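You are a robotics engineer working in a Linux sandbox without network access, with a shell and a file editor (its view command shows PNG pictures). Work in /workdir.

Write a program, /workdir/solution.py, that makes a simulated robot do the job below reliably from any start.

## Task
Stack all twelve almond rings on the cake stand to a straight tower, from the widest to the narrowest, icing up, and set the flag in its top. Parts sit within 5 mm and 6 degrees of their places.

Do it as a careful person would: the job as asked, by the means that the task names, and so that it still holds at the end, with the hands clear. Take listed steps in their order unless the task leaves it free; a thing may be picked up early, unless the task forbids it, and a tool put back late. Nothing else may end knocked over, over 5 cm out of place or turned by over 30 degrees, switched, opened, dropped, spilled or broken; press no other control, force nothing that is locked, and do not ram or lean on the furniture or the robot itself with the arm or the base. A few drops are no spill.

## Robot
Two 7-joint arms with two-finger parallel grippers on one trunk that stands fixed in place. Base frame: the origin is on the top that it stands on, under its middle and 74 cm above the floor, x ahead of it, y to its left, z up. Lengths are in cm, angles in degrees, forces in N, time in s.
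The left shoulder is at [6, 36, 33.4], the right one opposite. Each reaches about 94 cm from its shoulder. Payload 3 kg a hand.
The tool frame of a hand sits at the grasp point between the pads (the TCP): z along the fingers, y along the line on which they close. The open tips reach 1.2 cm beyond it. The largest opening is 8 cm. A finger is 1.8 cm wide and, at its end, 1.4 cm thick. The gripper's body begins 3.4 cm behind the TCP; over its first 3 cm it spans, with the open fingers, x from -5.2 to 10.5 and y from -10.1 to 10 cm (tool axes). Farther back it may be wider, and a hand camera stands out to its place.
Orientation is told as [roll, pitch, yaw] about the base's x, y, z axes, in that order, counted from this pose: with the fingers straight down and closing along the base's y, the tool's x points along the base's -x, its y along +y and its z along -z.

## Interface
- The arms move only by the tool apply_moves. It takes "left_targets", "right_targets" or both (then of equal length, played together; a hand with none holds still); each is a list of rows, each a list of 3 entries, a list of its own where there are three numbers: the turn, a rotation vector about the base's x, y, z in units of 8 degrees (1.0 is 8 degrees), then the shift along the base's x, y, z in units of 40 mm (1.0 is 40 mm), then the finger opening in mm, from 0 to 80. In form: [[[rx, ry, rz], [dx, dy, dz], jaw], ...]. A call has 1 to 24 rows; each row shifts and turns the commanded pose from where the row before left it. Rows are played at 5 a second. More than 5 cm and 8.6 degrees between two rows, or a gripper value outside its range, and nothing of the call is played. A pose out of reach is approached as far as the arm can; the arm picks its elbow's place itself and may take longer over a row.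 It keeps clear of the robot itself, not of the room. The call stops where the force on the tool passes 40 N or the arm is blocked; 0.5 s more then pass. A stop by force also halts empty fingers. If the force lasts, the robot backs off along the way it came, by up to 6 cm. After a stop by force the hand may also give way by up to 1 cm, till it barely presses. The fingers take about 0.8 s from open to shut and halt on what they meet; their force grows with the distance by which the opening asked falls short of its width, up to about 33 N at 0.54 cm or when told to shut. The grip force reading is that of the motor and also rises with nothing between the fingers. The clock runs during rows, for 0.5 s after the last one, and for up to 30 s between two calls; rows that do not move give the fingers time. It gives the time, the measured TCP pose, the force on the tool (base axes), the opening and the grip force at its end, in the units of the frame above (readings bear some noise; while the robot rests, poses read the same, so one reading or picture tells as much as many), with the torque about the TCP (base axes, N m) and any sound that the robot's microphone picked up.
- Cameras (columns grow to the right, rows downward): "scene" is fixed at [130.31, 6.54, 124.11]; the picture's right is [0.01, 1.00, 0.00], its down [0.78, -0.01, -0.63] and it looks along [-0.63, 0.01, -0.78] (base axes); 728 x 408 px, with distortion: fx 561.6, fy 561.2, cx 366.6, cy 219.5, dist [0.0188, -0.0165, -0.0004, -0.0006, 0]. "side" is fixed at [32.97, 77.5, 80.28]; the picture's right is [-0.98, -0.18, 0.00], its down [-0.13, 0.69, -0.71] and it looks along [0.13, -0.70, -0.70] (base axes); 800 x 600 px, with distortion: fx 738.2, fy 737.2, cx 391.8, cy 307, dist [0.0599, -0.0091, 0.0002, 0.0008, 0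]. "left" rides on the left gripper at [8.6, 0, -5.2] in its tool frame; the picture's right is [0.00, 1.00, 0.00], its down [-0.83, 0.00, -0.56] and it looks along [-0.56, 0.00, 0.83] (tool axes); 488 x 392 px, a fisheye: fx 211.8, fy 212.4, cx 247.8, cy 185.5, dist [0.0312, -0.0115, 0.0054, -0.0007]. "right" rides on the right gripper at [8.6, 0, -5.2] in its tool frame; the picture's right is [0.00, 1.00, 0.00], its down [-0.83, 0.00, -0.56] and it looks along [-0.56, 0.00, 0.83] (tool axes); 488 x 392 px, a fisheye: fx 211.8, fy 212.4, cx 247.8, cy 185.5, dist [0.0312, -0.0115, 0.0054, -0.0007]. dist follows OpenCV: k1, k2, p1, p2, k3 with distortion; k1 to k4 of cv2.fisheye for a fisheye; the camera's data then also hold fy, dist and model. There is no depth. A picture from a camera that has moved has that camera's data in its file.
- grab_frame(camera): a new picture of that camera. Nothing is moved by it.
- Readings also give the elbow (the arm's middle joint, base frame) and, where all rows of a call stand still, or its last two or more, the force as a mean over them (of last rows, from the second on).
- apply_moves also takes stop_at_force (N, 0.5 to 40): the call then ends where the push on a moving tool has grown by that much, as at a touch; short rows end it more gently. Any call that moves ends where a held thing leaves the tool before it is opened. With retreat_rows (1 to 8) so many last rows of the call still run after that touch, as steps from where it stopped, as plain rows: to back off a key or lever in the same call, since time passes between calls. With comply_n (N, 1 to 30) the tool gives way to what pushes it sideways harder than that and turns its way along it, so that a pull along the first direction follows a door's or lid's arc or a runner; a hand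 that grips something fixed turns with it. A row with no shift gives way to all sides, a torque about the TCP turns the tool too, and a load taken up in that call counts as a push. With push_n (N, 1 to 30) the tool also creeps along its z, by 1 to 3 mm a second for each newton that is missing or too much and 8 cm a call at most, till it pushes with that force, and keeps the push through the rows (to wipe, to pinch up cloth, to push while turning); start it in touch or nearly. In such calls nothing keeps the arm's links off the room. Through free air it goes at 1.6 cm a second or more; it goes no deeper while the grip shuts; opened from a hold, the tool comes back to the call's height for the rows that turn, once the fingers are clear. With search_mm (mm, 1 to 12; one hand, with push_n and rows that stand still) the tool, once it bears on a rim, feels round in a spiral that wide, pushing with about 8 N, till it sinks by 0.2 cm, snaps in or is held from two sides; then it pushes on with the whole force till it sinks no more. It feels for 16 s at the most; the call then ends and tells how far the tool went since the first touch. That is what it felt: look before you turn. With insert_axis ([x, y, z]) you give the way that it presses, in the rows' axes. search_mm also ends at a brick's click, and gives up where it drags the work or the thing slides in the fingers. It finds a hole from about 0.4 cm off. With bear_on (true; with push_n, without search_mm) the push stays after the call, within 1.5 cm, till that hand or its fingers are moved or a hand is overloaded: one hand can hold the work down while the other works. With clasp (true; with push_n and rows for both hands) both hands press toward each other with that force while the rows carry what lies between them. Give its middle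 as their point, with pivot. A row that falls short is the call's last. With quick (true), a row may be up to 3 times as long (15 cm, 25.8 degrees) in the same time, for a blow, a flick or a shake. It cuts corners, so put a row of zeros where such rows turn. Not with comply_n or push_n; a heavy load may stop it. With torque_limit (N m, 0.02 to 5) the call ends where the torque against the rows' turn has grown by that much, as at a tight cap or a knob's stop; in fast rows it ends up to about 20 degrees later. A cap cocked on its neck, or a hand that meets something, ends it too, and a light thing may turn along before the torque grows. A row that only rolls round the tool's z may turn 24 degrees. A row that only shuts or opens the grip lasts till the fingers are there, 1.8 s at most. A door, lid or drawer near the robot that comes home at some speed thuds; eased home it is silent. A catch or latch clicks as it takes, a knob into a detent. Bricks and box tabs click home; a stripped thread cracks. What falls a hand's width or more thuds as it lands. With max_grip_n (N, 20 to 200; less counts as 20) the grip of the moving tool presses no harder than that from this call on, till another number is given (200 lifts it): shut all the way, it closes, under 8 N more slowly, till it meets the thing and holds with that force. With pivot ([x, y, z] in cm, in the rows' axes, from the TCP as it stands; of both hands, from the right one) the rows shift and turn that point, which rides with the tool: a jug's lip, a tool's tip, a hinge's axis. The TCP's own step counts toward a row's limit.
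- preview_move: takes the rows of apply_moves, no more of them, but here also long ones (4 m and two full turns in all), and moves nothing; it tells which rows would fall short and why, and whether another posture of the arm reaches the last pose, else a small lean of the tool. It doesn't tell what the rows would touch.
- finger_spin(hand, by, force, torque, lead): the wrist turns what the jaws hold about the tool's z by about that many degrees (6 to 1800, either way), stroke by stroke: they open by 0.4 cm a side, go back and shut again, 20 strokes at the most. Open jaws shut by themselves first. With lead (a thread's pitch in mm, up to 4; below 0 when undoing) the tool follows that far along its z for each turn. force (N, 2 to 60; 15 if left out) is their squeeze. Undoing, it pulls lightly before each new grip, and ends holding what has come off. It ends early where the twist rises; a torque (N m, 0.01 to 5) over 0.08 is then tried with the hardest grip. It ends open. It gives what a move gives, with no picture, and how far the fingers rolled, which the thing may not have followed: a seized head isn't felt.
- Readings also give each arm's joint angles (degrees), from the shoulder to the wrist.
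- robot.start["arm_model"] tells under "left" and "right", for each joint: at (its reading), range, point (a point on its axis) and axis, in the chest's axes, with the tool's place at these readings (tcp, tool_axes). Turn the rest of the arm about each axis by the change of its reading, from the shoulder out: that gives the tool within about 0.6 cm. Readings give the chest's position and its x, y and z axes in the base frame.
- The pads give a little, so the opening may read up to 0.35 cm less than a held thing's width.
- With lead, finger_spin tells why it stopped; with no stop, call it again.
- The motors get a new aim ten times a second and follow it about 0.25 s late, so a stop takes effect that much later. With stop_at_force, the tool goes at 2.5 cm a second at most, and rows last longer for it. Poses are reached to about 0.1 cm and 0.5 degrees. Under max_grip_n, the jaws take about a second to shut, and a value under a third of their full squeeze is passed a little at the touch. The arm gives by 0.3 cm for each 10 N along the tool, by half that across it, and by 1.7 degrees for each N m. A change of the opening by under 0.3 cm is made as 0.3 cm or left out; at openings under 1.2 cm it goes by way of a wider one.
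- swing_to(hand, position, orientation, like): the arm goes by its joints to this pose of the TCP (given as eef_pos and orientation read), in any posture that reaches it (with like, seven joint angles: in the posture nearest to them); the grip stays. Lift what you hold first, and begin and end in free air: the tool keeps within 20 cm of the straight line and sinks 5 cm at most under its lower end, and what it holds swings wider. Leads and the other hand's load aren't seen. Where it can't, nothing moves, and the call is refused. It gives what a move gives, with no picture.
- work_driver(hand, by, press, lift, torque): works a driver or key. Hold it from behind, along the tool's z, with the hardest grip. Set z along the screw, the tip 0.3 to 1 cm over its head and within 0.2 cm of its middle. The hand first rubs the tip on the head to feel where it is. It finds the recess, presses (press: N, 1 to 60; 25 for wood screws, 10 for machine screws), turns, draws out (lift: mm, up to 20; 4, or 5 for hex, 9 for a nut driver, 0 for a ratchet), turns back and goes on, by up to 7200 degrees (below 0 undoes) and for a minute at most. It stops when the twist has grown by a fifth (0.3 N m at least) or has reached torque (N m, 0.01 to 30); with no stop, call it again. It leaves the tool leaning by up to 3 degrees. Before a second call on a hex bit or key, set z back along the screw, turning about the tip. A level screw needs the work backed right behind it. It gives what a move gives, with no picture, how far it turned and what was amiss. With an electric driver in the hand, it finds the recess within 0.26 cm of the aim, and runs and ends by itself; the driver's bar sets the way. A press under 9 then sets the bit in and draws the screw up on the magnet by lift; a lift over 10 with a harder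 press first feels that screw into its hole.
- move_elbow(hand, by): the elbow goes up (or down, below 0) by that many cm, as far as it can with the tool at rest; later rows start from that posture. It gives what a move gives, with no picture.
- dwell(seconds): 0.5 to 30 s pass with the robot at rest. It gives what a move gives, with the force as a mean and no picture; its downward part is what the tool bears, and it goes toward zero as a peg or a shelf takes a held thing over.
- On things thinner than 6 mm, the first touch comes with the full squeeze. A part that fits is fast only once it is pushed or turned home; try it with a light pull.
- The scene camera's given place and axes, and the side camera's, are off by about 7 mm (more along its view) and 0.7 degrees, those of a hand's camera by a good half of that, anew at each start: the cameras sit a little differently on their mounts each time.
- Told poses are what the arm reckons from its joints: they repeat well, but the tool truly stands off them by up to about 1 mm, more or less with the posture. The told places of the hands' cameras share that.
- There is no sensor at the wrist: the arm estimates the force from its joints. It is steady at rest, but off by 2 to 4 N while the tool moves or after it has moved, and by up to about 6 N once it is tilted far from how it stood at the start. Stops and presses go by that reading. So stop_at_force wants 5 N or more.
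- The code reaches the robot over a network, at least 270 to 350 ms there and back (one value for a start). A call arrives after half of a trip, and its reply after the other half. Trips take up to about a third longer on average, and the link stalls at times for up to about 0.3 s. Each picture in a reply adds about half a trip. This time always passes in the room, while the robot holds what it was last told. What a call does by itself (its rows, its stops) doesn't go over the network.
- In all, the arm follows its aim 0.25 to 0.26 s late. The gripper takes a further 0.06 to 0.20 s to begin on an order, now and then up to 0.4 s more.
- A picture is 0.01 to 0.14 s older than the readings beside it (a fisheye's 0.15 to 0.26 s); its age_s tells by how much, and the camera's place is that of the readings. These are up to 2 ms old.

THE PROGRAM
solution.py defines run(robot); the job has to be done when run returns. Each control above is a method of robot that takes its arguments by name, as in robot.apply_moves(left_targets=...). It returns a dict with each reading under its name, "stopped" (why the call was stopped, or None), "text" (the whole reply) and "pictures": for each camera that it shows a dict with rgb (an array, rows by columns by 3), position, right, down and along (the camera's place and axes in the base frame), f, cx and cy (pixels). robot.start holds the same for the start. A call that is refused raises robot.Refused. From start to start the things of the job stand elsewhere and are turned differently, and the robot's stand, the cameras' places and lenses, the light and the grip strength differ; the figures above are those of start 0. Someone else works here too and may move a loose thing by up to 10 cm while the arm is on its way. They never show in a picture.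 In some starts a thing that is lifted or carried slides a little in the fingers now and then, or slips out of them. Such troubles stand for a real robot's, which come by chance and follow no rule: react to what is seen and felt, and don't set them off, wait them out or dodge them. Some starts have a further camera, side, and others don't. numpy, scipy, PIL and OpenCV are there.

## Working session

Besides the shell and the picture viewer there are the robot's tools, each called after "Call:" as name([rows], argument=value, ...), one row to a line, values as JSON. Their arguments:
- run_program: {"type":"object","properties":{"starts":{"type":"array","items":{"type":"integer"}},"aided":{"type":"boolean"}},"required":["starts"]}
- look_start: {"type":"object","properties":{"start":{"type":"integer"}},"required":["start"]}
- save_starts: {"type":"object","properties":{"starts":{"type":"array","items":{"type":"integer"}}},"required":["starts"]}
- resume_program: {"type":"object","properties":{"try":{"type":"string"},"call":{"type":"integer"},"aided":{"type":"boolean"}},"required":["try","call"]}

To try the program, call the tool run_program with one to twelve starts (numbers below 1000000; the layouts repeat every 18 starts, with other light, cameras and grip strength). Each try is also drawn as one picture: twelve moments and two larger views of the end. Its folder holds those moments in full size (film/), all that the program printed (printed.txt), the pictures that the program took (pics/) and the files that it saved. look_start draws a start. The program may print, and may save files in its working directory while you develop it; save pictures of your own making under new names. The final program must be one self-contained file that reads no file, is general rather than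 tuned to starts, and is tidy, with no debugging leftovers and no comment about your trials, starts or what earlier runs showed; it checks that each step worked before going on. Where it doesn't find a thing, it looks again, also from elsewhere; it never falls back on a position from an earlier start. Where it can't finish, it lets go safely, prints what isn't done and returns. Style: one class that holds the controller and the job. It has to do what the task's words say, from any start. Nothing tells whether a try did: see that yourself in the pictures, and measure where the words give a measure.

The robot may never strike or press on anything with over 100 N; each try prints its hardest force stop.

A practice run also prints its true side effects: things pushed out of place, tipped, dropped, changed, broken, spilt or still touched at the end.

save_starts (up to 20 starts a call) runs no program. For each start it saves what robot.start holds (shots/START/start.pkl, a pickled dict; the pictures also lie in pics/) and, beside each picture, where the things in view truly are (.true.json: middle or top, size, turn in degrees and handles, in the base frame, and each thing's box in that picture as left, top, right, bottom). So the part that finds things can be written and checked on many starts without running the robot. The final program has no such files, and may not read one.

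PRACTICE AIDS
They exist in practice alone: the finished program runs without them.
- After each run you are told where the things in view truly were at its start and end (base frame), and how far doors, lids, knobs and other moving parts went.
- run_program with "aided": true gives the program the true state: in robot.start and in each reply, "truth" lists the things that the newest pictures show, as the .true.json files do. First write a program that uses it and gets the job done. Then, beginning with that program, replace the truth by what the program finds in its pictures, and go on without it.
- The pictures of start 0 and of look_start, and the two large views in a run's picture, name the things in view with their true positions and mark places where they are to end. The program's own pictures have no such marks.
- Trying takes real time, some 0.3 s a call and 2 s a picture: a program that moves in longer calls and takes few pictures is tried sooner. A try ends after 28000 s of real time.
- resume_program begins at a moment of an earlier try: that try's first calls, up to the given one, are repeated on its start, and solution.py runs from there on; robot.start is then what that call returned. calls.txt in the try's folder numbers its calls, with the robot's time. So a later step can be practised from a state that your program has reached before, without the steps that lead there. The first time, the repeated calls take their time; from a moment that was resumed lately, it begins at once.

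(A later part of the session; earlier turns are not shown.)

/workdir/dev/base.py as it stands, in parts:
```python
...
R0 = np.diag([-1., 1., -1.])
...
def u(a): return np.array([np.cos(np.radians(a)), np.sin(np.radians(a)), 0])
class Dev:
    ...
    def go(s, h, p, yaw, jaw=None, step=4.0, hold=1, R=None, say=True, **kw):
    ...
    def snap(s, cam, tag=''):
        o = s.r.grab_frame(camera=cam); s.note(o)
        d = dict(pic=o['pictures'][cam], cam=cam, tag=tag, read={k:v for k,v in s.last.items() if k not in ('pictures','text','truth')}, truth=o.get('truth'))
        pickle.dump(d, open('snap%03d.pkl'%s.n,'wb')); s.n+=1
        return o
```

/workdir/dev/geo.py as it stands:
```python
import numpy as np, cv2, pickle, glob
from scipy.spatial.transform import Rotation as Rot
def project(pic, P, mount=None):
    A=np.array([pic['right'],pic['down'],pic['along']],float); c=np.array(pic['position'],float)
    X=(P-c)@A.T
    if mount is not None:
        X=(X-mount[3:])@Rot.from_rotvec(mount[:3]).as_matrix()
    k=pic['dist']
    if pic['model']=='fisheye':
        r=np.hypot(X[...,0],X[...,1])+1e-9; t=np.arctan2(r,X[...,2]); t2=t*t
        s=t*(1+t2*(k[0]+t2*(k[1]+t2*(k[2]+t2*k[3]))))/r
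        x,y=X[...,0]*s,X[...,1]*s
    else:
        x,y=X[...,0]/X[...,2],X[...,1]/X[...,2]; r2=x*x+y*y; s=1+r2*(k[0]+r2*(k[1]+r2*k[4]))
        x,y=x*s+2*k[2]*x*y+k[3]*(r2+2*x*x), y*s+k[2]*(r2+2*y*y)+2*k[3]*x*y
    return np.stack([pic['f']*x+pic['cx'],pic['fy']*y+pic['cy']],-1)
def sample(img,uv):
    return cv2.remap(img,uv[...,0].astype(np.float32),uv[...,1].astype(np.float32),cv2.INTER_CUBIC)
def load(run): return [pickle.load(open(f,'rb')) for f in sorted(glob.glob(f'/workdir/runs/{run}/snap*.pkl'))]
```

View /workdir/my/a.png

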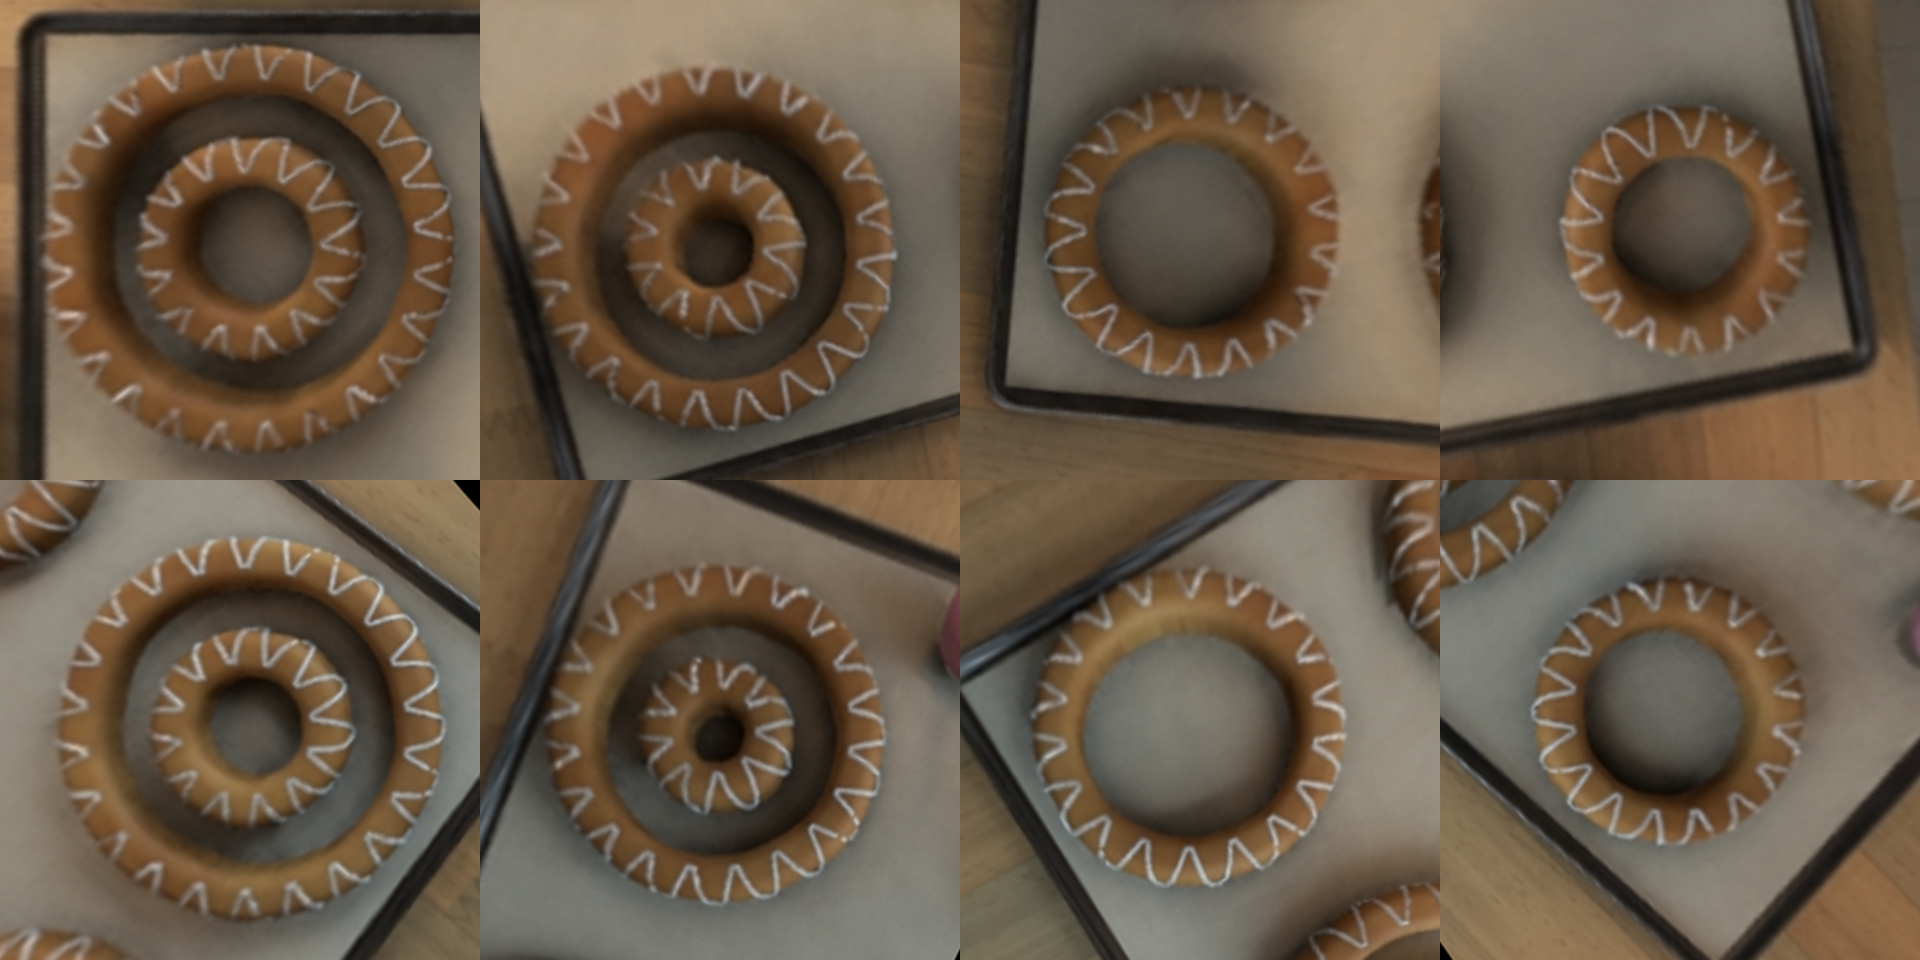

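View /workdir/my/b.png

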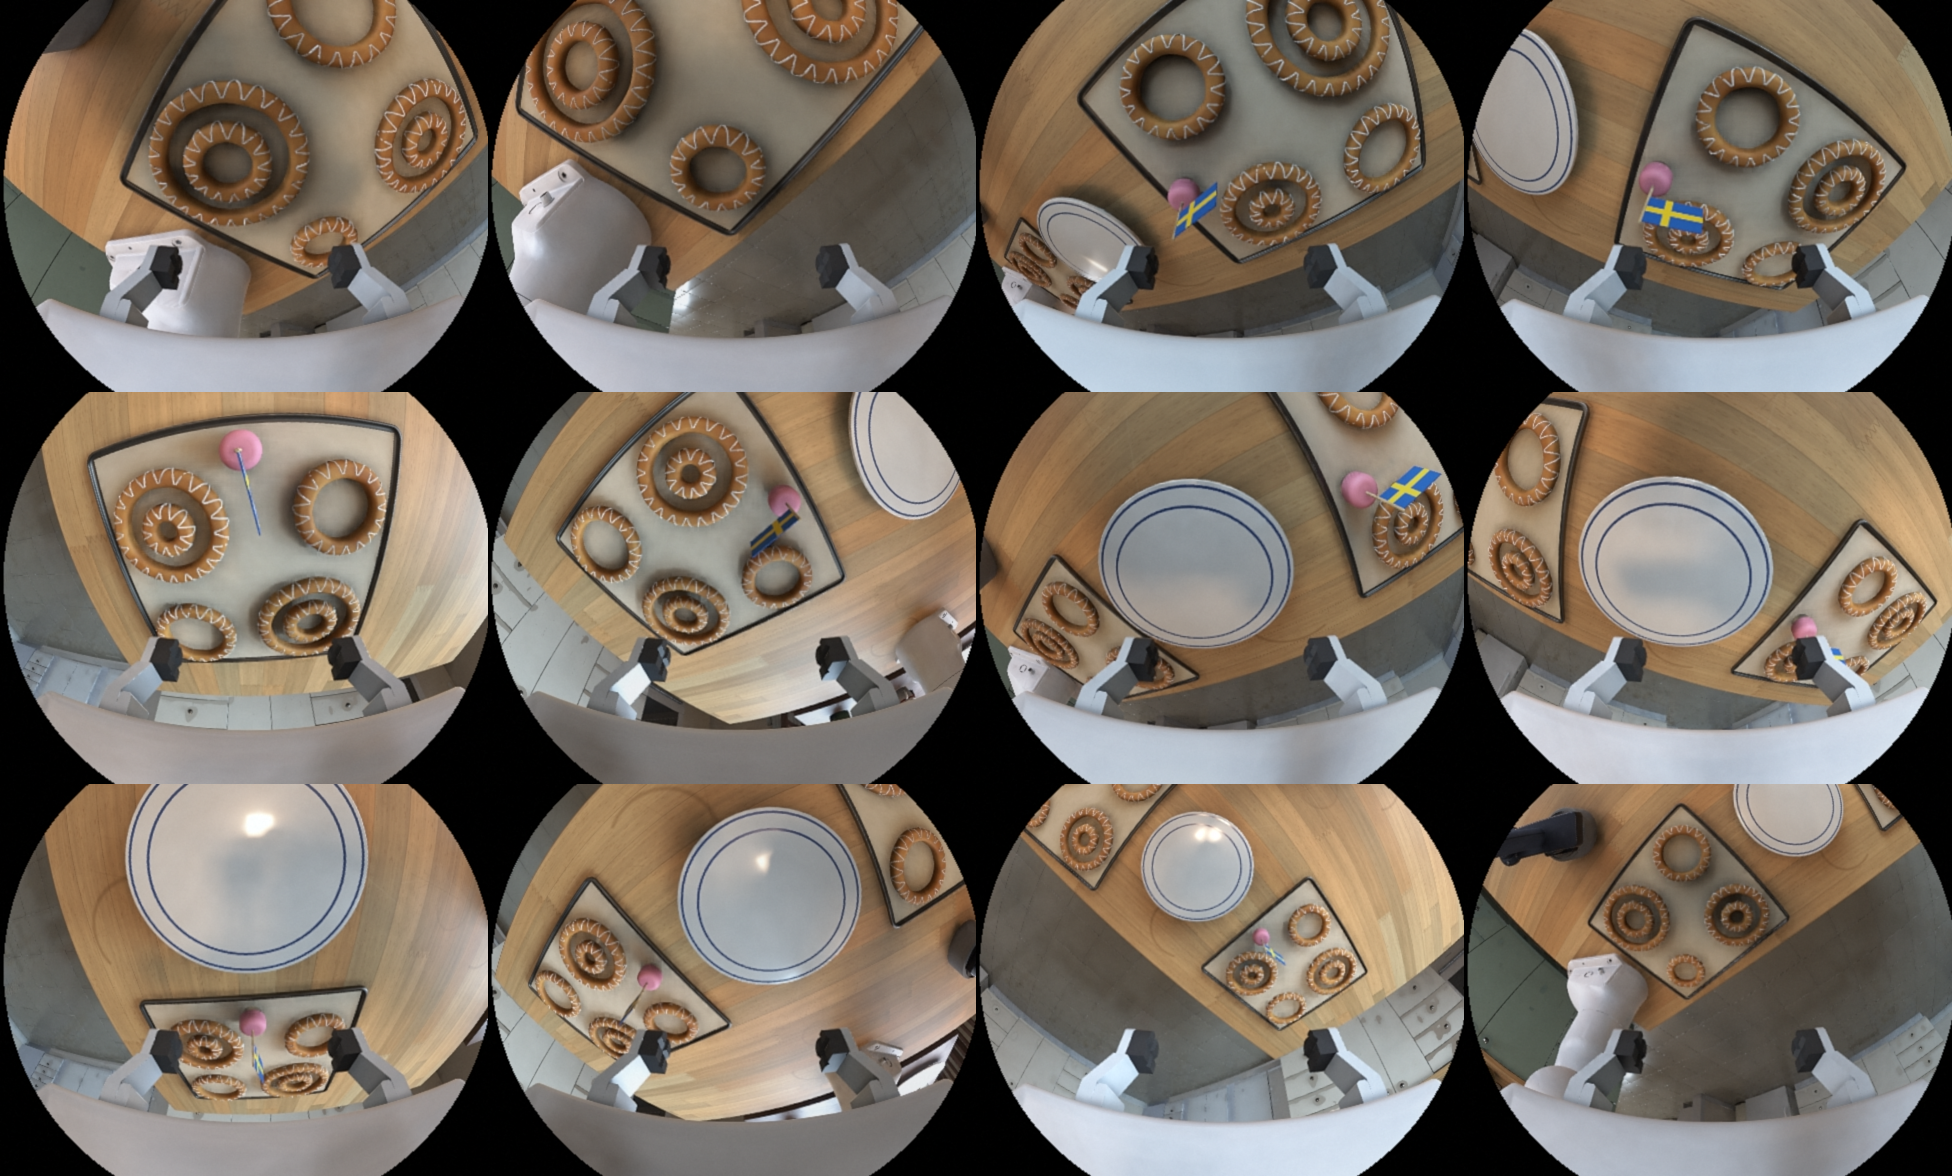

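```bash
cd /workdir/dev; cat > t2.py <<'EOF'
from geo import *
import json
S=load('003_start0')
T={t['size'][0]:t for t in json.load(open('/workdir/shots/0/pics/000_scene.true.json'))['things']}
inner={14.0:7.6,13.2:6.8,12.4:6.0,11.6:5.2}
for i in range(0,24,3):
    s=S[i]
    b=s['pic']['rgb'][:,:,2].astype(np.float32)
    th=cv2.morphologyEx(b,cv2.MORPH_TOPHAT,cv2.getStructuringElement(cv2.MORPH_ELLIPSE,(7,7)))
    for D in [s['tag']]+([inner[s['tag']]] if s['tag'] in inner else []):
        t=T[D]; c=np.array(t['centre'])
        ph=np.arange(512)*2*np.pi/512
        best=[]
        for dx in np.arange(-.6,.61,.1):
          for dy in np.arange(-.6,.61,.1):
            r=D/2-0.85
            P=np.stack([c[0]+dx+r*np.cos(ph+np.radians(t['yaw'])),c[1]+dy+r*np.sin(ph+np.radians(t['yaw'])),0*ph+1.7],-1)[None]
            f=np.fft.rfft(sample(th,project(s['pic'],P))[0])/512
            n=6+np.argmax(abs(f[6:32])); best.append((abs(f[n]),n,dx,dy,np.degrees(np.angle(f[n]))))
        print(D,np.round(max(best),2), round(np.pi*D/max(best)[1],3), round(np.pi*(D-1.6)/max(best)[1],3))
EOF
python3 t2.py
```

```text
14.0 [   9.12   24.      0.4    -0.   -175.83] 1.833 1.623
7.6 [ 10.82  13.     0.3   -0.   178.14] 1.837 1.45
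12.4 [ 1.0000e+01  2.1000e+01  3.0000e-01 -1.0000e-01 -1.7809e+02] 1.855 1.616
6.0 [ 1.0020e+01  1.0000e+01  3.0000e-01 -1.0000e-01 -1.7991e+02] 1.885 1.382
10.0 [  9.45  17.     0.3   -0.   178.39] 1.848 1.552
8.4 [ 9.9600e+00  1.4000e+01  3.0000e-01 -1.0000e-01 -1.7931e+02] 1.885 1.526
13.2 [ 11.93  22.     0.3    0.3  179.7 ] 1.885 1.656
6.8 [  13.24   12.      0.2     0.2  -172.2 ] 1.78 1.361
11.6 [  11.57   20.      0.3     0.3  -178.78] 1.822 1.571
5.2 [  13.06    9.      0.3     0.3  -176.49] 1.815 1.257
10.8 [ 13.02  18.     0.3    0.3  179.92] 1.885 1.606
9.2 [  11.25   16.      0.2     0.3  -176.78] 1.806 1.492
```

```bash
cd /workdir/dev; cat > t3.py <<'EOF'
from geo import *
import json
from scipy.optimize import least_squares
S=load('003_start0')[:28]+[load('002_start0')[i] for i in (1,2,3,4,5,6,7)]
T={t['size'][0]:t for t in json.load(open('/workdir/shots/0/pics/000_scene.true.json'))['things']}
Ds=[round(14-.8*k,1) for k in range(12)]
for s in S:
    b=s['pic']['rgb'][:,:,2].astype(np.float32)
    s['th']=cv2.GaussianBlur(cv2.morphologyEx(b,cv2.MORPH_TOPHAT,cv2.getStructuringElement(cv2.MORPH_ELLIPSE,(9,9))),(0,0),0.7)
def model(D,sh,pose):
    N=int(round(np.pi*D/1.85))
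    ph=(np.arange(5*N+1)/5+.5)*2*np.pi/N+pose[3]
    idx=np.array([0,1,2,2,1])[np.arange(5*N+1)%5]
    r=D/2+sh[idx]; z=sh[3+idx]
    V=np.stack([r*np.cos(ph),r*np.sin(ph),z],1)
    fr=np.array([.25,.5,.75])
    P=(V[:-1,None]+fr[None,:,None]*(V[1:]-V[:-1])[:,None]).reshape(-1,3); Tn=np.repeat(V[1:]-V[:-1],3,0)
    rr=np.hypot(P[:,0],P[:,1]); nr=(rr-(D/2-.8))/.8**2; nz=P[:,2]/.65**2
    Nn=np.stack([nr*P[:,0]/rr,nr*P[:,1]/rr,nz],1); Nn/=np.linalg.norm(Nn,axis=1)[:,None]
    return P+pose[:3],Tn/np.linalg.norm(Tn,axis=1)[:,None],Nn
x=np.r_[np.zeros(6),[-1.0,-.5,0,.68,.62,.2],np.array([[*T[D]['centre'][:2],np.radians(T[D]['yaw'])] for D in Ds]).ravel()]
x[3]=-.3
def unpack(x,k): return x[:6],x[6:12],np.array([x[12+3*k],x[13+3*k],1.05,x[14+3*k]])
truth=x[12:].copy()
for it,W in enumerate((3,3,3,2.5,2,2,2,2)):
    obs=[]
    for si,s in enumerate(S):
        for k,D in enumerate(Ds):
            m,sh,pose=unpack(x,k); P,Tn,Nn=model(D,sh,pose)
            v=s['pic']['position']-P; d=np.linalg.norm(v,axis=1)
            if d.mean()>24: continue
            uv=project(s['pic'],P,m); t=project(s['pic'],P+.01*Tn,m)-uv; t/=np.linalg.norm(t,axis=1)[:,None]; n=t[:,::-1]*[1,-1]
            ok=((v*Nn).sum(1)/d>.3)&(uv[:,1]>5)&(uv[:,1]<240)&(np.hypot(uv[:,0]-244,uv[:,1]-185)<230)
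            if ok.sum()<20: continue
            off=np.arange(-W,W+.01,.25)
            pr=sample(s['th'],uv[:,None]+off[None,:,None]*n[:,None]); j=pr.argmax(1)
            ok&=(j>0)&(j<len(off)-1)&(pr.max(1)>12)
            obs.append((si,k,ok,(uv+off[j][:,None]*n)[ok],n[ok]))
    def res(x):
        out=[]; M={}
        for si,k,ok,q,n in obs:
            m,sh,pose=unpack(x,k)
            if k not in M: M[k]=model(Ds[k],sh,pose)[0]
            out.append(((project(S[si]['pic'],M[k][ok],m)-q)*n).sum(1))
        return np.concatenate(out+[(x[12:]-truth)*3])
    x=least_squares(res,x,loss='soft_l1',f_scale=.4,max_nfev=5).x; r=res(x)
    print(len(r),np.round(np.median(abs(r)),3),np.round(np.degrees(x[:3]),2),np.round(x[3:12],3))
print(np.round((x[12:]-truth).reshape(-1,3)*[1,1,57.3],2).T)
np.save('x3.npy',x)
ims=[]
for si in (29,34,12):
    s=S[si]; im=cv2.resize(s['pic']['rgb'][:,:,::-1],None,fx=4,fy=4,interpolation=cv2.INTER_CUBIC)
    for k,D in enumerate(Ds):
        m,sh,pose=unpack(x,k); P,Tn,Nn=model(D,sh,pose)
        for p in project(s['pic'],P,m)[((s['pic']['position']-P)*Nn).sum(1)>0]: cv2.circle(im,tuple(np.round(p*4+1.5).astype(int)),2,(0,0,255),-1)
    ims.append(im)
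cv2.imwrite('/workdir/my/a.png',np.hstack([ims[0][200:1000,580:1450],ims[1][:800,200:1200]]))
EOF
time python3 t3.py
```

```text
10137 0.745 [-0.22 -0.04  0.05] [-0.313 -0.062 -0.288 -1.213 -0.394  0.129  0.624  0.542  0.13 ]
10301 0.75 [-0.22 -0.04  0.05] [-0.313 -0.062 -0.288 -1.213 -0.394  0.129  0.624  0.542  0.13 ]
10301 0.75 [-0.22 -0.04  0.05] [-0.313 -0.062 -0.288 -1.213 -0.394  0.129  0.624  0.542  0.13 ]
10282 0.75 [-0.22 -0.04  0.05] [-0.313 -0.062 -0.288 -1.213 -0.394  0.129  0.624  0.542  0.13 ]
10050 0.75 [-0.22 -0.04  0.05] [-0.313 -0.062 -0.288 -1.213 -0.394  0.129  0.624  0.542  0.13 ]
10050 0.75 [-0.22 -0.04  0.05] [-0.313 -0.062 -0.288 -1.213 -0.394  0.129  0.624  0.542  0.13 ]
10050 0.75 [-0.22 -0.04  0.05] [-0.313 -0.062 -0.288 -1.213 -0.394  0.129  0.624  0.542  0.13 ]
10050 0.75 [-0.22 -0.04  0.05] [-0.313 -0.062 -0.288 -1.213 -0.394  0.129  0.624  0.542  0.13 ]
[[-0.04 -0.12 -0.13 -0.09 -0.1  -0.13 -0.06 -0.08 -0.04 -0.11 -0.11 -0.08]
 [ 0.03  0.02 -0.05  0.07 -0.01  0.02  0.05  0.01  0.03  0.02 -0.03  0.07]
 [-0.08  0.38 -0.33  0.   -0.19 -0.28  0.19 -0.33 -0.25  0.16 -0.34  0.04]]
real	0m6.926s
user	0m8.430s
sys	0m0.395s
```

View /workdir/my/a.png

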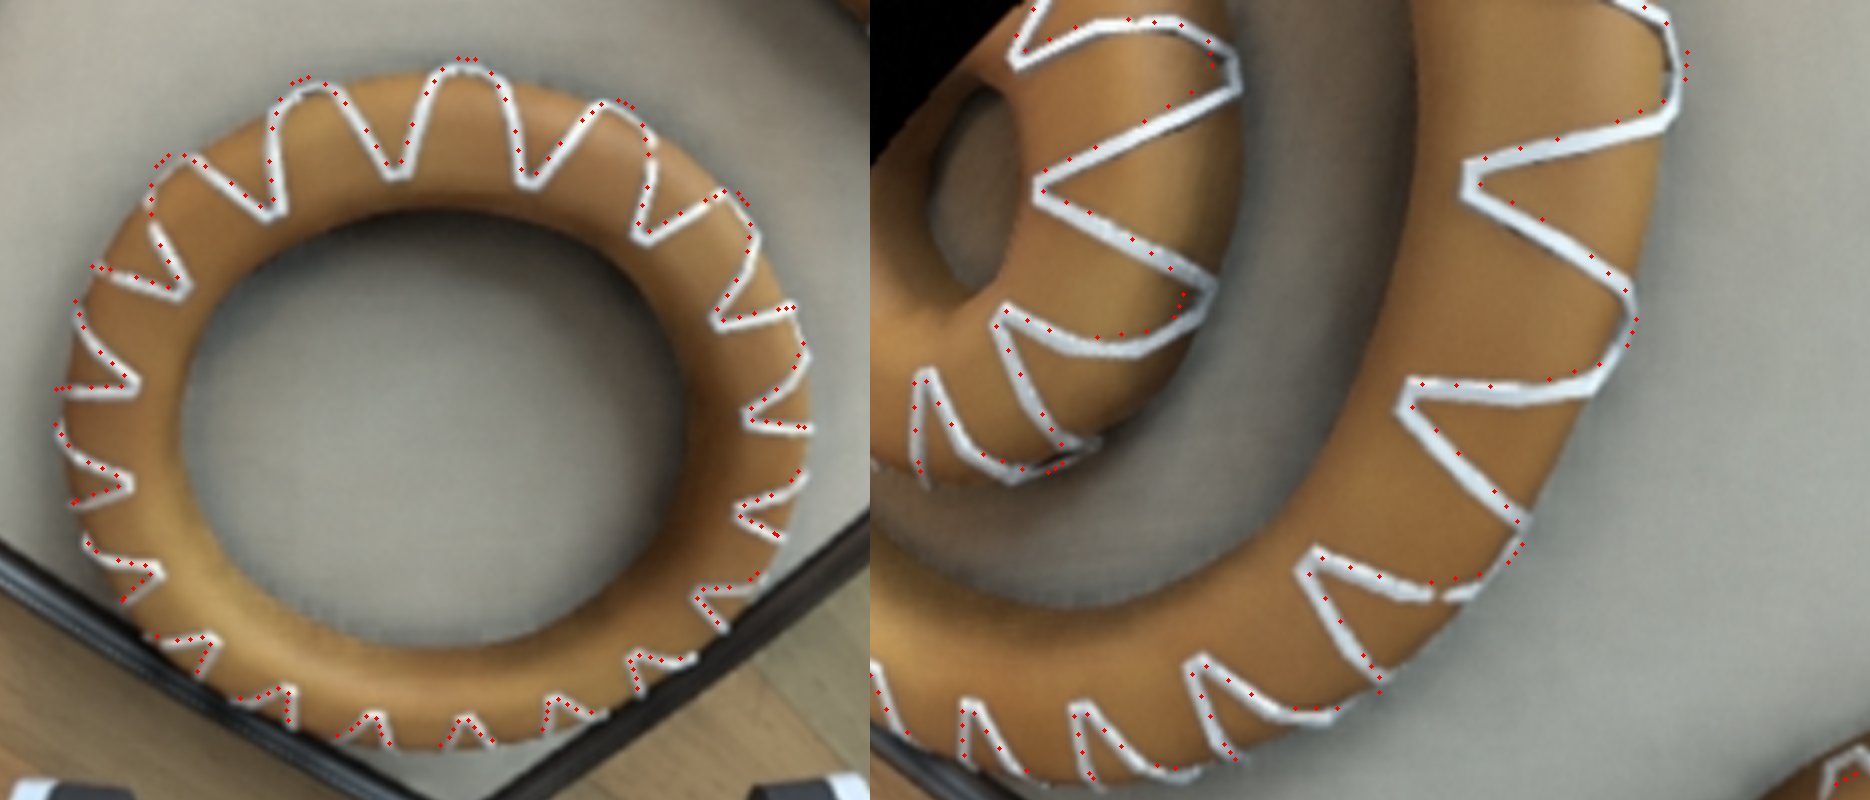

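```bash
cd /workdir/dev; python3 - <<'EOF'
s=open('t3.py').read()
s=s.replace("""    ph=(np.arange(5*N+1)/5+.5)*2*np.pi/N+pose[3]
    idx=np.array([0,1,2,2,1])[np.arange(5*N+1)%5]
    r=D/2+sh[idx]; z=sh[3+idx]""","""    ph=(np.arange(M*N+1)/M+.5)*2*np.pi/N+pose[3]
    idx=np.minimum(np.arange(M*N+1)%M,M-np.arange(M*N+1)%M)
    r=D/2+sh[idx]; z=sh[K+idx]""")
s=s.replace("Ds=[","import sys; M=int(sys.argv[1]); K=M//2+1\nDs=[")
s=s.replace("fr=np.array([.25,.5,.75])","fr=np.array([.3,.7])").replace("V[1:]-V[:-1],3,0)","V[1:]-V[:-1],2,0)")
s=s.replace("[-1.0,-.5,0,.68,.62,.2]","np.interp(np.arange(K)/M,[0,.2,.4,.5],[-1.2,-.4,.03,.05]),np.interp(np.arange(K)/M,[0,.2,.4,.5],[.62,.58,.15,0])")
s=s.replace("x[3]=-.3","x[:6]=[-.004,0,0,-.31,-.06,-.29]; B=6+2*K; x0=x.copy()")
s=s.replace("x[6:12],np.array([x[12+3*k],x[13+3*k],1.05,x[14+3*k]])","x[6:B],np.array([x[B+3*k],x[B+1+3*k],1.05,x[B+2+3*k]])")
s=s.replace("x[12:]","x[B:]").replace("x[3:12]","x[3:B]").replace("M={}","MM={}").replace("not in M: M[k]","not in MM: MM[k]").replace("M[k][ok]","MM[k][ok]")
s=s.replace("[(x[B:]-truth)*3]","[(x[B:]-truth)*3,(x[6:B]-x0[6:B])*1]")
s=s.replace("    x=least_squares(res,x,loss='soft_l1',f_scale=.4,max_nfev=5).x; r=res(x)","""    r=res(x); J=np.stack([(res(x+1e-5*e)-r)/1e-5 for e in np.eye(len(x))],1); dx=0*x
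    for _ in range(5):
        w=1/(1+((r+J@dx)/.6)**2); dx=-np.linalg.solve(J.T@(J*w[:,None]),J.T@(w*r))
    x=x+dx; r=res(x)""")
s=s.replace("    print(len(r)","    if it==7: print(len(r)")
open('t3.py','w').write(s)
EOF
for m in 4 5 8 12 6; do echo M $m; python3 t3.py $m | head -3; done
```

```text
M 4
4122 0.247 [-0.04 -0.29  0.13] [-0.323 -0.192 -0.159 -1.248 -0.214  0.531  0.391  0.361 -1.064]
[[-0.08 -0.13 -0.13 -0.1  -0.1  -0.14 -0.08 -0.14 -0.09 -0.13 -0.14 -0.1 ]
 [ 0.03  0.   -0.03  0.04 -0.02  0.02  0.02 -0.01  0.03  0.   -0.03  0.04]
M 5
5411 0.246 [-0.04 -0.27  0.13] [-0.331 -0.151 -0.219 -1.213 -0.492  0.563  0.458  0.443 -0.102]
[[-0.08 -0.12 -0.14 -0.1  -0.1  -0.14 -0.08 -0.13 -0.09 -0.12 -0.13 -0.09]
 [ 0.03  0.   -0.03  0.04 -0.03  0.02  0.02 -0.01  0.03 -0.   -0.03  0.04]
M 8
9369 0.247 [-0.04 -0.28  0.12] [-0.327 -0.133 -0.247 -1.127 -0.85  -0.173  0.079  0.07   0.474  0.504
  0.417 -0.188 -0.668]
[[-0.08 -0.12 -0.13 -0.1  -0.1  -0.14 -0.08 -0.13 -0.09 -0.13 -0.13 -0.1 ]
M 12
14723 0.248 [-0.04 -0.28  0.13] [-0.327 -0.129 -0.256 -1.084 -0.995 -0.614 -0.226  0.043 -0.01   0.23
  0.498  0.491  0.503  0.404  0.055 -0.433 -0.316]
[[-0.09 -0.13 -0.14 -0.1  -0.1  -0.14 -0.08 -0.13 -0.09 -0.13 -0.14 -0.1 ]
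M 6
7038 0.247 [-0.04 -0.28  0.13] [-0.328 -0.168 -0.197 -1.202 -0.617  0.161 -0.226  0.388  0.467  0.077
 -1.082]
[[-0.09 -0.12 -0.13 -0.1  -0.1  -0.14 -0.08 -0.13 -0.09 -0.13 -0.13 -0.1 ]
```

View /workdir/my/a.png

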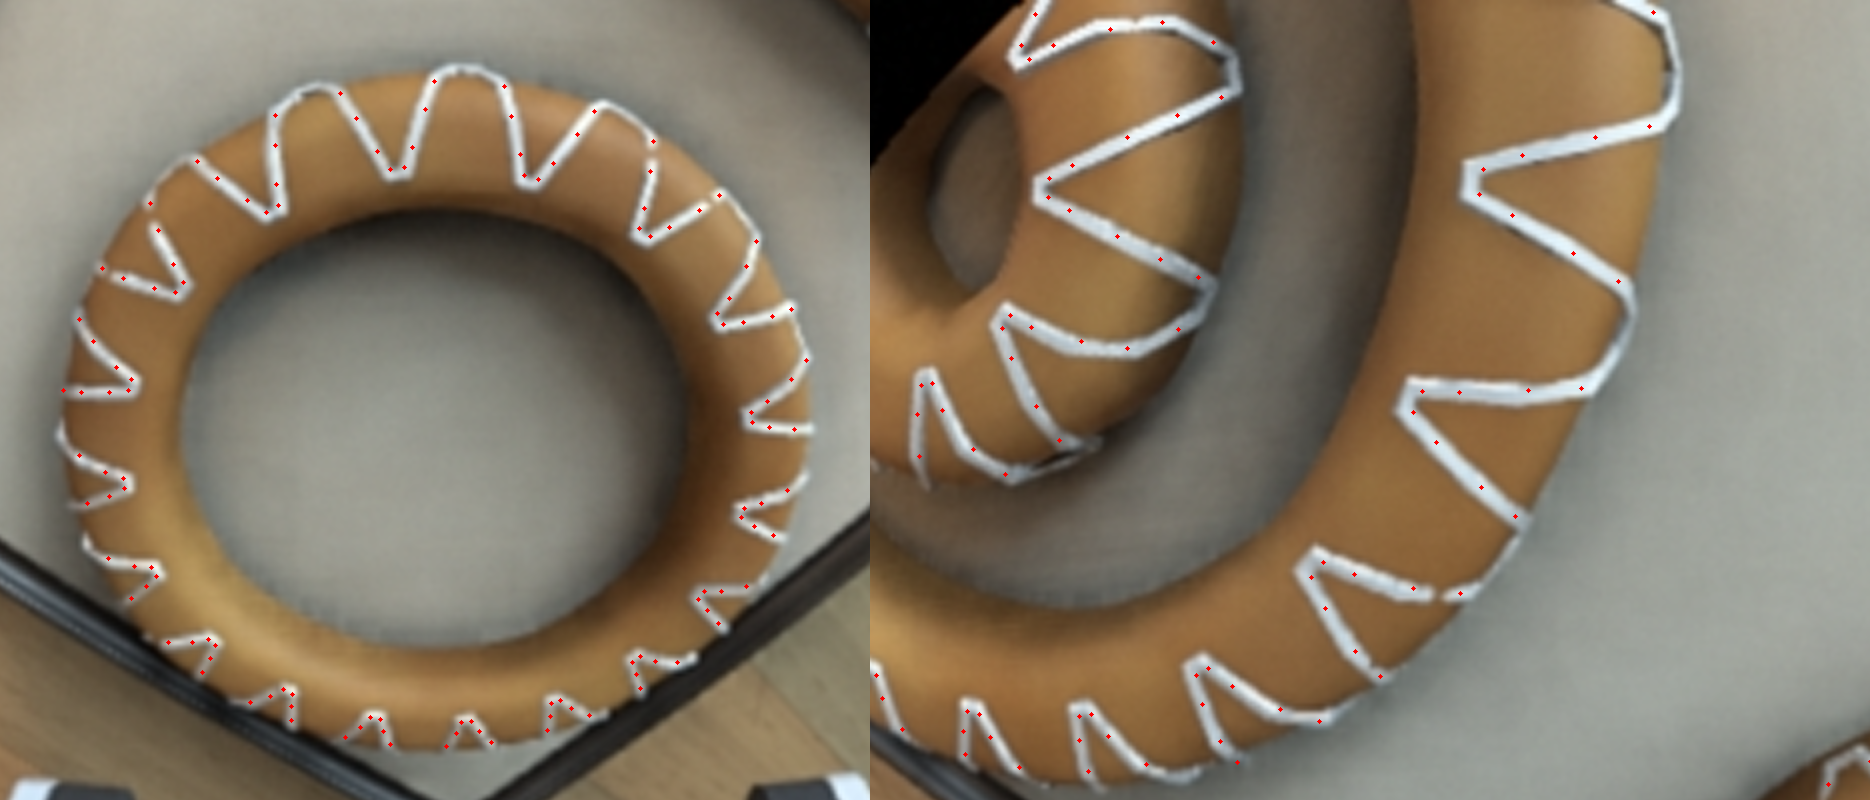

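```bash
cd /workdir; cat dev/base.py > solution.py; cat >> solution.py <<'EOF'
def run(robot):
    s = Dev(robot); L='left'
    s.go('right', np.array([6,-36,35])+u(-15)*65, -15, say=False)
    c=np.array([62,30,0.])
    for rv in ((25,0,0),(-25,0,0),(0,25,0),(0,-25,0),(0,0,0)):
        R=Rot.from_rotvec(rv,degrees=True).as_matrix()@R0
        s.go(L,c+[0,0,14],0,R=R,say=False); s.snap(L,'tilt')
    st=np.array(s.truth[19.0]['centre'])
    plan={14.0:(0,-90),13.2:(-70,20),12.4:(180,-90),11.6:(20,-70),10.8:(180,-90),10.0:(-120,-30),9.2:(0,-90),8.4:(70,-20),7.6:(0,-90),6.8:(None,-45),6.0:(None,-70),5.2:(None,-70)}
    top=3.4
    def via(p,yaw,z,**k):
        p0=s.cmd[L][0]; s.go(L,[p0[0],p0[1],max(z,p0[2])],0,R=s.cmd[L][1],hold=0,say=False); s.go(L,[p[0],p[1],max(z,p0[2])],yaw,say=False,**k)
    for D,(d,yaw) in plan.items():
        c=np.array(s.truth[D]['centre']); c[0]-=0.1
        off=np.zeros(3) if d is None else u(d)*(D/2-.8)
        op=min(80,D*10+12) if d is None else (17.5 if D>11.5 else 24)
        p=c+off
        print('== ring',D)
        via(p,yaw,max(top+4,11) if D>8.5 else 11 if s.cmd[L][0][2]<11 else top+4,jaw=op)
        s.go(L,[p[0],p[1],4],yaw,say=False); s.snap(L,('hover',D))
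        s.go(L,[p[0],p[1],1.8],yaw,step=.5,stop_at_force=8); s.snap(L,('down',D)); print(s.truth[D]['centre'])
        s.go(L,[p[0],p[1],1.8],yaw,jaw=14 if d is not None else D*10-2.5,hold=3)
        s.go(L,[p[0],p[1],5],yaw,step=1.5); s.snap(L,('lift',D)); t=s.truth[D]; print(t['centre'],t['tilt'])
        q=st+off
        via(q,yaw,max(top+3.5,10.5))
        s.go(L,[q[0],q[1],top+2.4],yaw,say=False); s.snap(L,('over',D)); t=s.truth[D]; print(t['centre'],t['tilt'])
        s.go(L,[q[0],q[1],top+1.45],yaw,step=.4)
        s.go(L,[q[0],q[1],top+1.45],yaw,jaw=min(80,op+6),hold=3,say=False)
        s.go(L,[q[0],q[1],top+5],yaw,say=False); s.snap(L,('placed',D)); t=s.truth[D]; print(t['centre'],t['tilt'],t['foot_top_z'])
        top=t['foot_top_z'][1] if t['foot_top_z'][1]>top else top
    t=s.truth[6.5]; c=np.array(t['centre'])-1.65*u(t['yaw']); yaw=t['yaw']
    via(c,yaw,top+4,jaw=25)
    s.go(L,[c[0],c[1],11],yaw); s.snap(L,'flag')
    s.go(L,[c[0],c[1],7.3],yaw,stop_at_force=6); s.snap(L,'flag')
    s.go(L,[c[0],c[1],7.3],yaw,jaw=0,hold=8,max_grip_n=20); s.snap(L,'flag')
    s.go(L,[c[0],c[1],10],yaw); s.snap(L,'flag'); print(s.truth[6.5])
    via(st,yaw,top+9); s.snap(L,'flag'); print(s.truth[6.5])
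    s.go(L,[st[0],st[1],top+6.95],yaw,step=.4); s.snap(L,'flag')
    s.go(L,[st[0],st[1],top+6.95],yaw,jaw=30,hold=4)
    s.go(L,[st[0],st[1],top+14],yaw); s.snap(L,'flag'); s.snap('side'); print(s.truth[6.5])
EOF
```

```text
(no output)
```

Call:
run_program(starts=[0], aided=true)

```text
start 0: the program ran to its end; ended at 349 s after 234 calls; force stops 0; side effects: none; picture: runs/005_start0/film.png
truly, at the start (base frame, cm): china cake stand middle [38.6, 6.0, 1.7], turned 133.0 degrees; almond ring middle [12.3, -18.0, 1.1], turned 49.0 degrees; almond ring middle [58.7, 38.1, 1.1], turned 86.0 degrees; almond ring middle [32.2, -16.2, 1.1], turned 123.0 degrees; almond ring middle [60.7, 18.5, 1.1], turned 160.0 degrees; almond ring middle [70.9, 29.3, 1.1], turned -163.0 degrees; almond ring middle [21.4, -5.2, 1.1], turned -126.0 degrees; almond ring middle [47.8, 28.7, 1.1], turned -89.0 degrees; almond ring middle [22.6, -29.6, 1.1], turned -52.0 degrees; almond ring middle [12.3, -18.0, 1.1], turned -15.0 degrees; almond ring middle [58.7, 38.1, 1.1], turned 22.0 degrees; almond ring middle [32.2, -16.2, 1.1], turned 59.0 degrees; almond ring middle [60.7, 18.5, 1.1], turned 96.0 degrees; marzipan top with flag middle [51.7, 20.2, 4.2], turned 59.0 degrees; almond ring tray middle [59.1, 28.2, 0.7], turned 49.0 degrees
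truly, at the end (base frame, cm): china cake stand middle [38.6, 6.0, 1.7], turned 133.0 degrees; almond ring middle [38.7, 6.0, 4.1], turned 49.0 degrees; almond ring middle [38.8, 6.0, 5.4], turned 85.0 degrees; almond ring middle [38.7, 6.0, 6.7], turned 123.0 degrees; almond ring middle [38.8, 6.0, 8.0], turned 160.0 degrees; almond ring middle [38.7, 6.0, 9.3], turned -163.0 degrees; almond ring middle [38.7, 5.9, 10.5], turned -128.0 degrees; almond ring middle [38.8, 6.0, 11.8], turned -89.0 degrees; almond ring middle [38.7, 6.0, 13.1], turned -52.0 degrees; almond ring middle [38.8, 6.0, 14.4], turned -15.0 degrees; almond ring middle [38.7, 6.0, 15.7], turned 22.0 degrees; almond ring middle [38.7, 5.9, 17.0], turned 59.0 degrees; almond ring middle [38.7, 6.0, 18.3], turned 96.0 degrees; marzipan top with flag middle [39.5, 7.4, 21.8], turned 59.0 degrees; almond ring sheet middle [21.8, -17.2, 0.4], turned 49.0 degrees; almond ring tray middle [59.1, 28.2, 0.7], turned 49.0 degrees
.9 F [-0.3, 0.5, 0.3] q [28, 44, 33, 115, -44, 34, 22] None 
go l [ 32.1 -16.2   5. ] -70 -> [32.15, -16.16, 5.03] [0.1, 0.0, -69.9] w 5.93 9.2 F [-0.1, 0.9, -1.2] q [26, 41, 36, 116, -41, 36, 20] None 
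[32.2, -16.3, 4.3] 0
[38.7, 5.9, 18.1] 0
go l [38.6   6.   17.85] -70 -> [38.66, 5.97, 17.91] [0.1, 0.0, -69.9] w 5.93 8.8 F [0.3, 0.2, -0.3] q [-11, -4, 54, 148, 6, 35, -32] None 
[38.7, 5.9, 17.1] 0 [16.4, 17.7]
== ring 5.2
go l [60.6 18.5  1.8] -70 -> [60.6, 18.53, 1.85] [0.1, 0.0, -69.9] w 6.43 0.1 F [-0.4, -0.2, 0.5] q [-10, 40, 25, 118, -34, 29, -29] None 
[60.7, 18.5, 1.1]
go l [60.6 18.5  1.8] -70 -> [60.59, 18.53, 1.84] [0.1, 0.0, -70.0] w 5.14 9.6 F [-0.4, -0.2, 0.7] q [-10, 40, 25, 118, -34, 29, -29] None 
go l [60.6 18.5  5. ] -70 -> [60.59, 18.55, 5.04] [0.1, 0.0, -70.0] w 5.14 9.9 F [0.6, -0.4, -0.1] q [-12, 36, 28, 120, -32, 32, -31] None 
[60.6, 18.5, 4.2] 0
[38.7, 6.0, 19.3] 0
go l [38.6   6.   19.15] -70 -> [38.63, 6.01, 19.18] [0.1, 0.0, -70.0] w 5.14 10.1 F [-0.3, 0.5, -0.1] q [-12, -8, 55, 147, 10, 38, -35] None 
[38.7, 6.0, 18.3] 0 [17.7, 19.0]
go l [50.85 18.79 11.  ] 59.0 -> [50.83, 18.73, 11.03] [0.1, -0.1, 59.2] w 2.47 0.0 F [2.0, 0.8, 0.1] q [-35, 21, 52, 140, -34, 32, 104] None 
go l [50.85 18.79  7.3 ] 59.0 -> [50.84, 18.76, 7.34] [0.1, -0.1, 59.2] w 2.47 0.1 F [0.5, 0.4, 0.3] q [-28, 27, 44, 138, -41, 28, 109] None 
go l [50.85 18.79  7.3 ] 59.0 -> [50.84, 18.76, 7.35] [0.1, -0.1, 59.2] w 0.23 19.6 F [0.5, 0.3, 0.5] q [-28, 27, 44, 138, -41, 28, 109] None 
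go l [50.85 18.79 10.  ] 59.0 -> [50.82, 18.75, 9.99] [0.1, -0.1, 59.2] w 0.23 19.3 F [-0.2, 0.3, -1.2] q [-33, 23, 50, 139, -36, 31, 106] None 
{'name': 'marzipan top with flag', 'centre': [51.7, 20.2, 6.8], 'size': [6.5, 3.2, 7.6], 'yaw': 59.0, 'tilt': 0, 'foot_top_z': [3.0, 10.7]}
{'name': 'marzipan top with flag', 'centre': [39.5, 7.5, 24.9], 'size': [6.5, 3.2, 7.6], 'yaw': 59.0, 'tilt': 0, 'foot_top_z': [21.0, 28.7]}
go l [38.6   6.   25.95] 59.0 -> [38.63, 5.97, 26.02] [0.1, -0.1, 59.2] w 0.23 19.9 F [1.2, 1.1, 0.0] q [-27, -32, 68, 142, 35, 57, 75] None 
go l [38.6   6.   25.95] 59.0 -> [38.63, 5.97, 26.03] [0.1, -0.1, 59.2] w 3.04 0.0 F [1.2, 1.1, 0.2] q [-27, -32, 68, 142, 35, 57, 75] None 
go l [38.6  6.  33. ] 59.0 -> [38.61, 5.95, 33.07] [0.1, -0.1, 59.2] w 3.04 0.0 F [-0.3, 0.3, -0.4] q [-23, -36, 58, 136, 33, 68, 76] None 
{'name': 'marzipan top with flag', 'centre': [39.5, 7.4, 21.8], 'size': [6.5, 3.2, 7.6], 'yaw': 59.0, 'tilt': 0, 'foot_top_z': [18.0, 25.6]}
```

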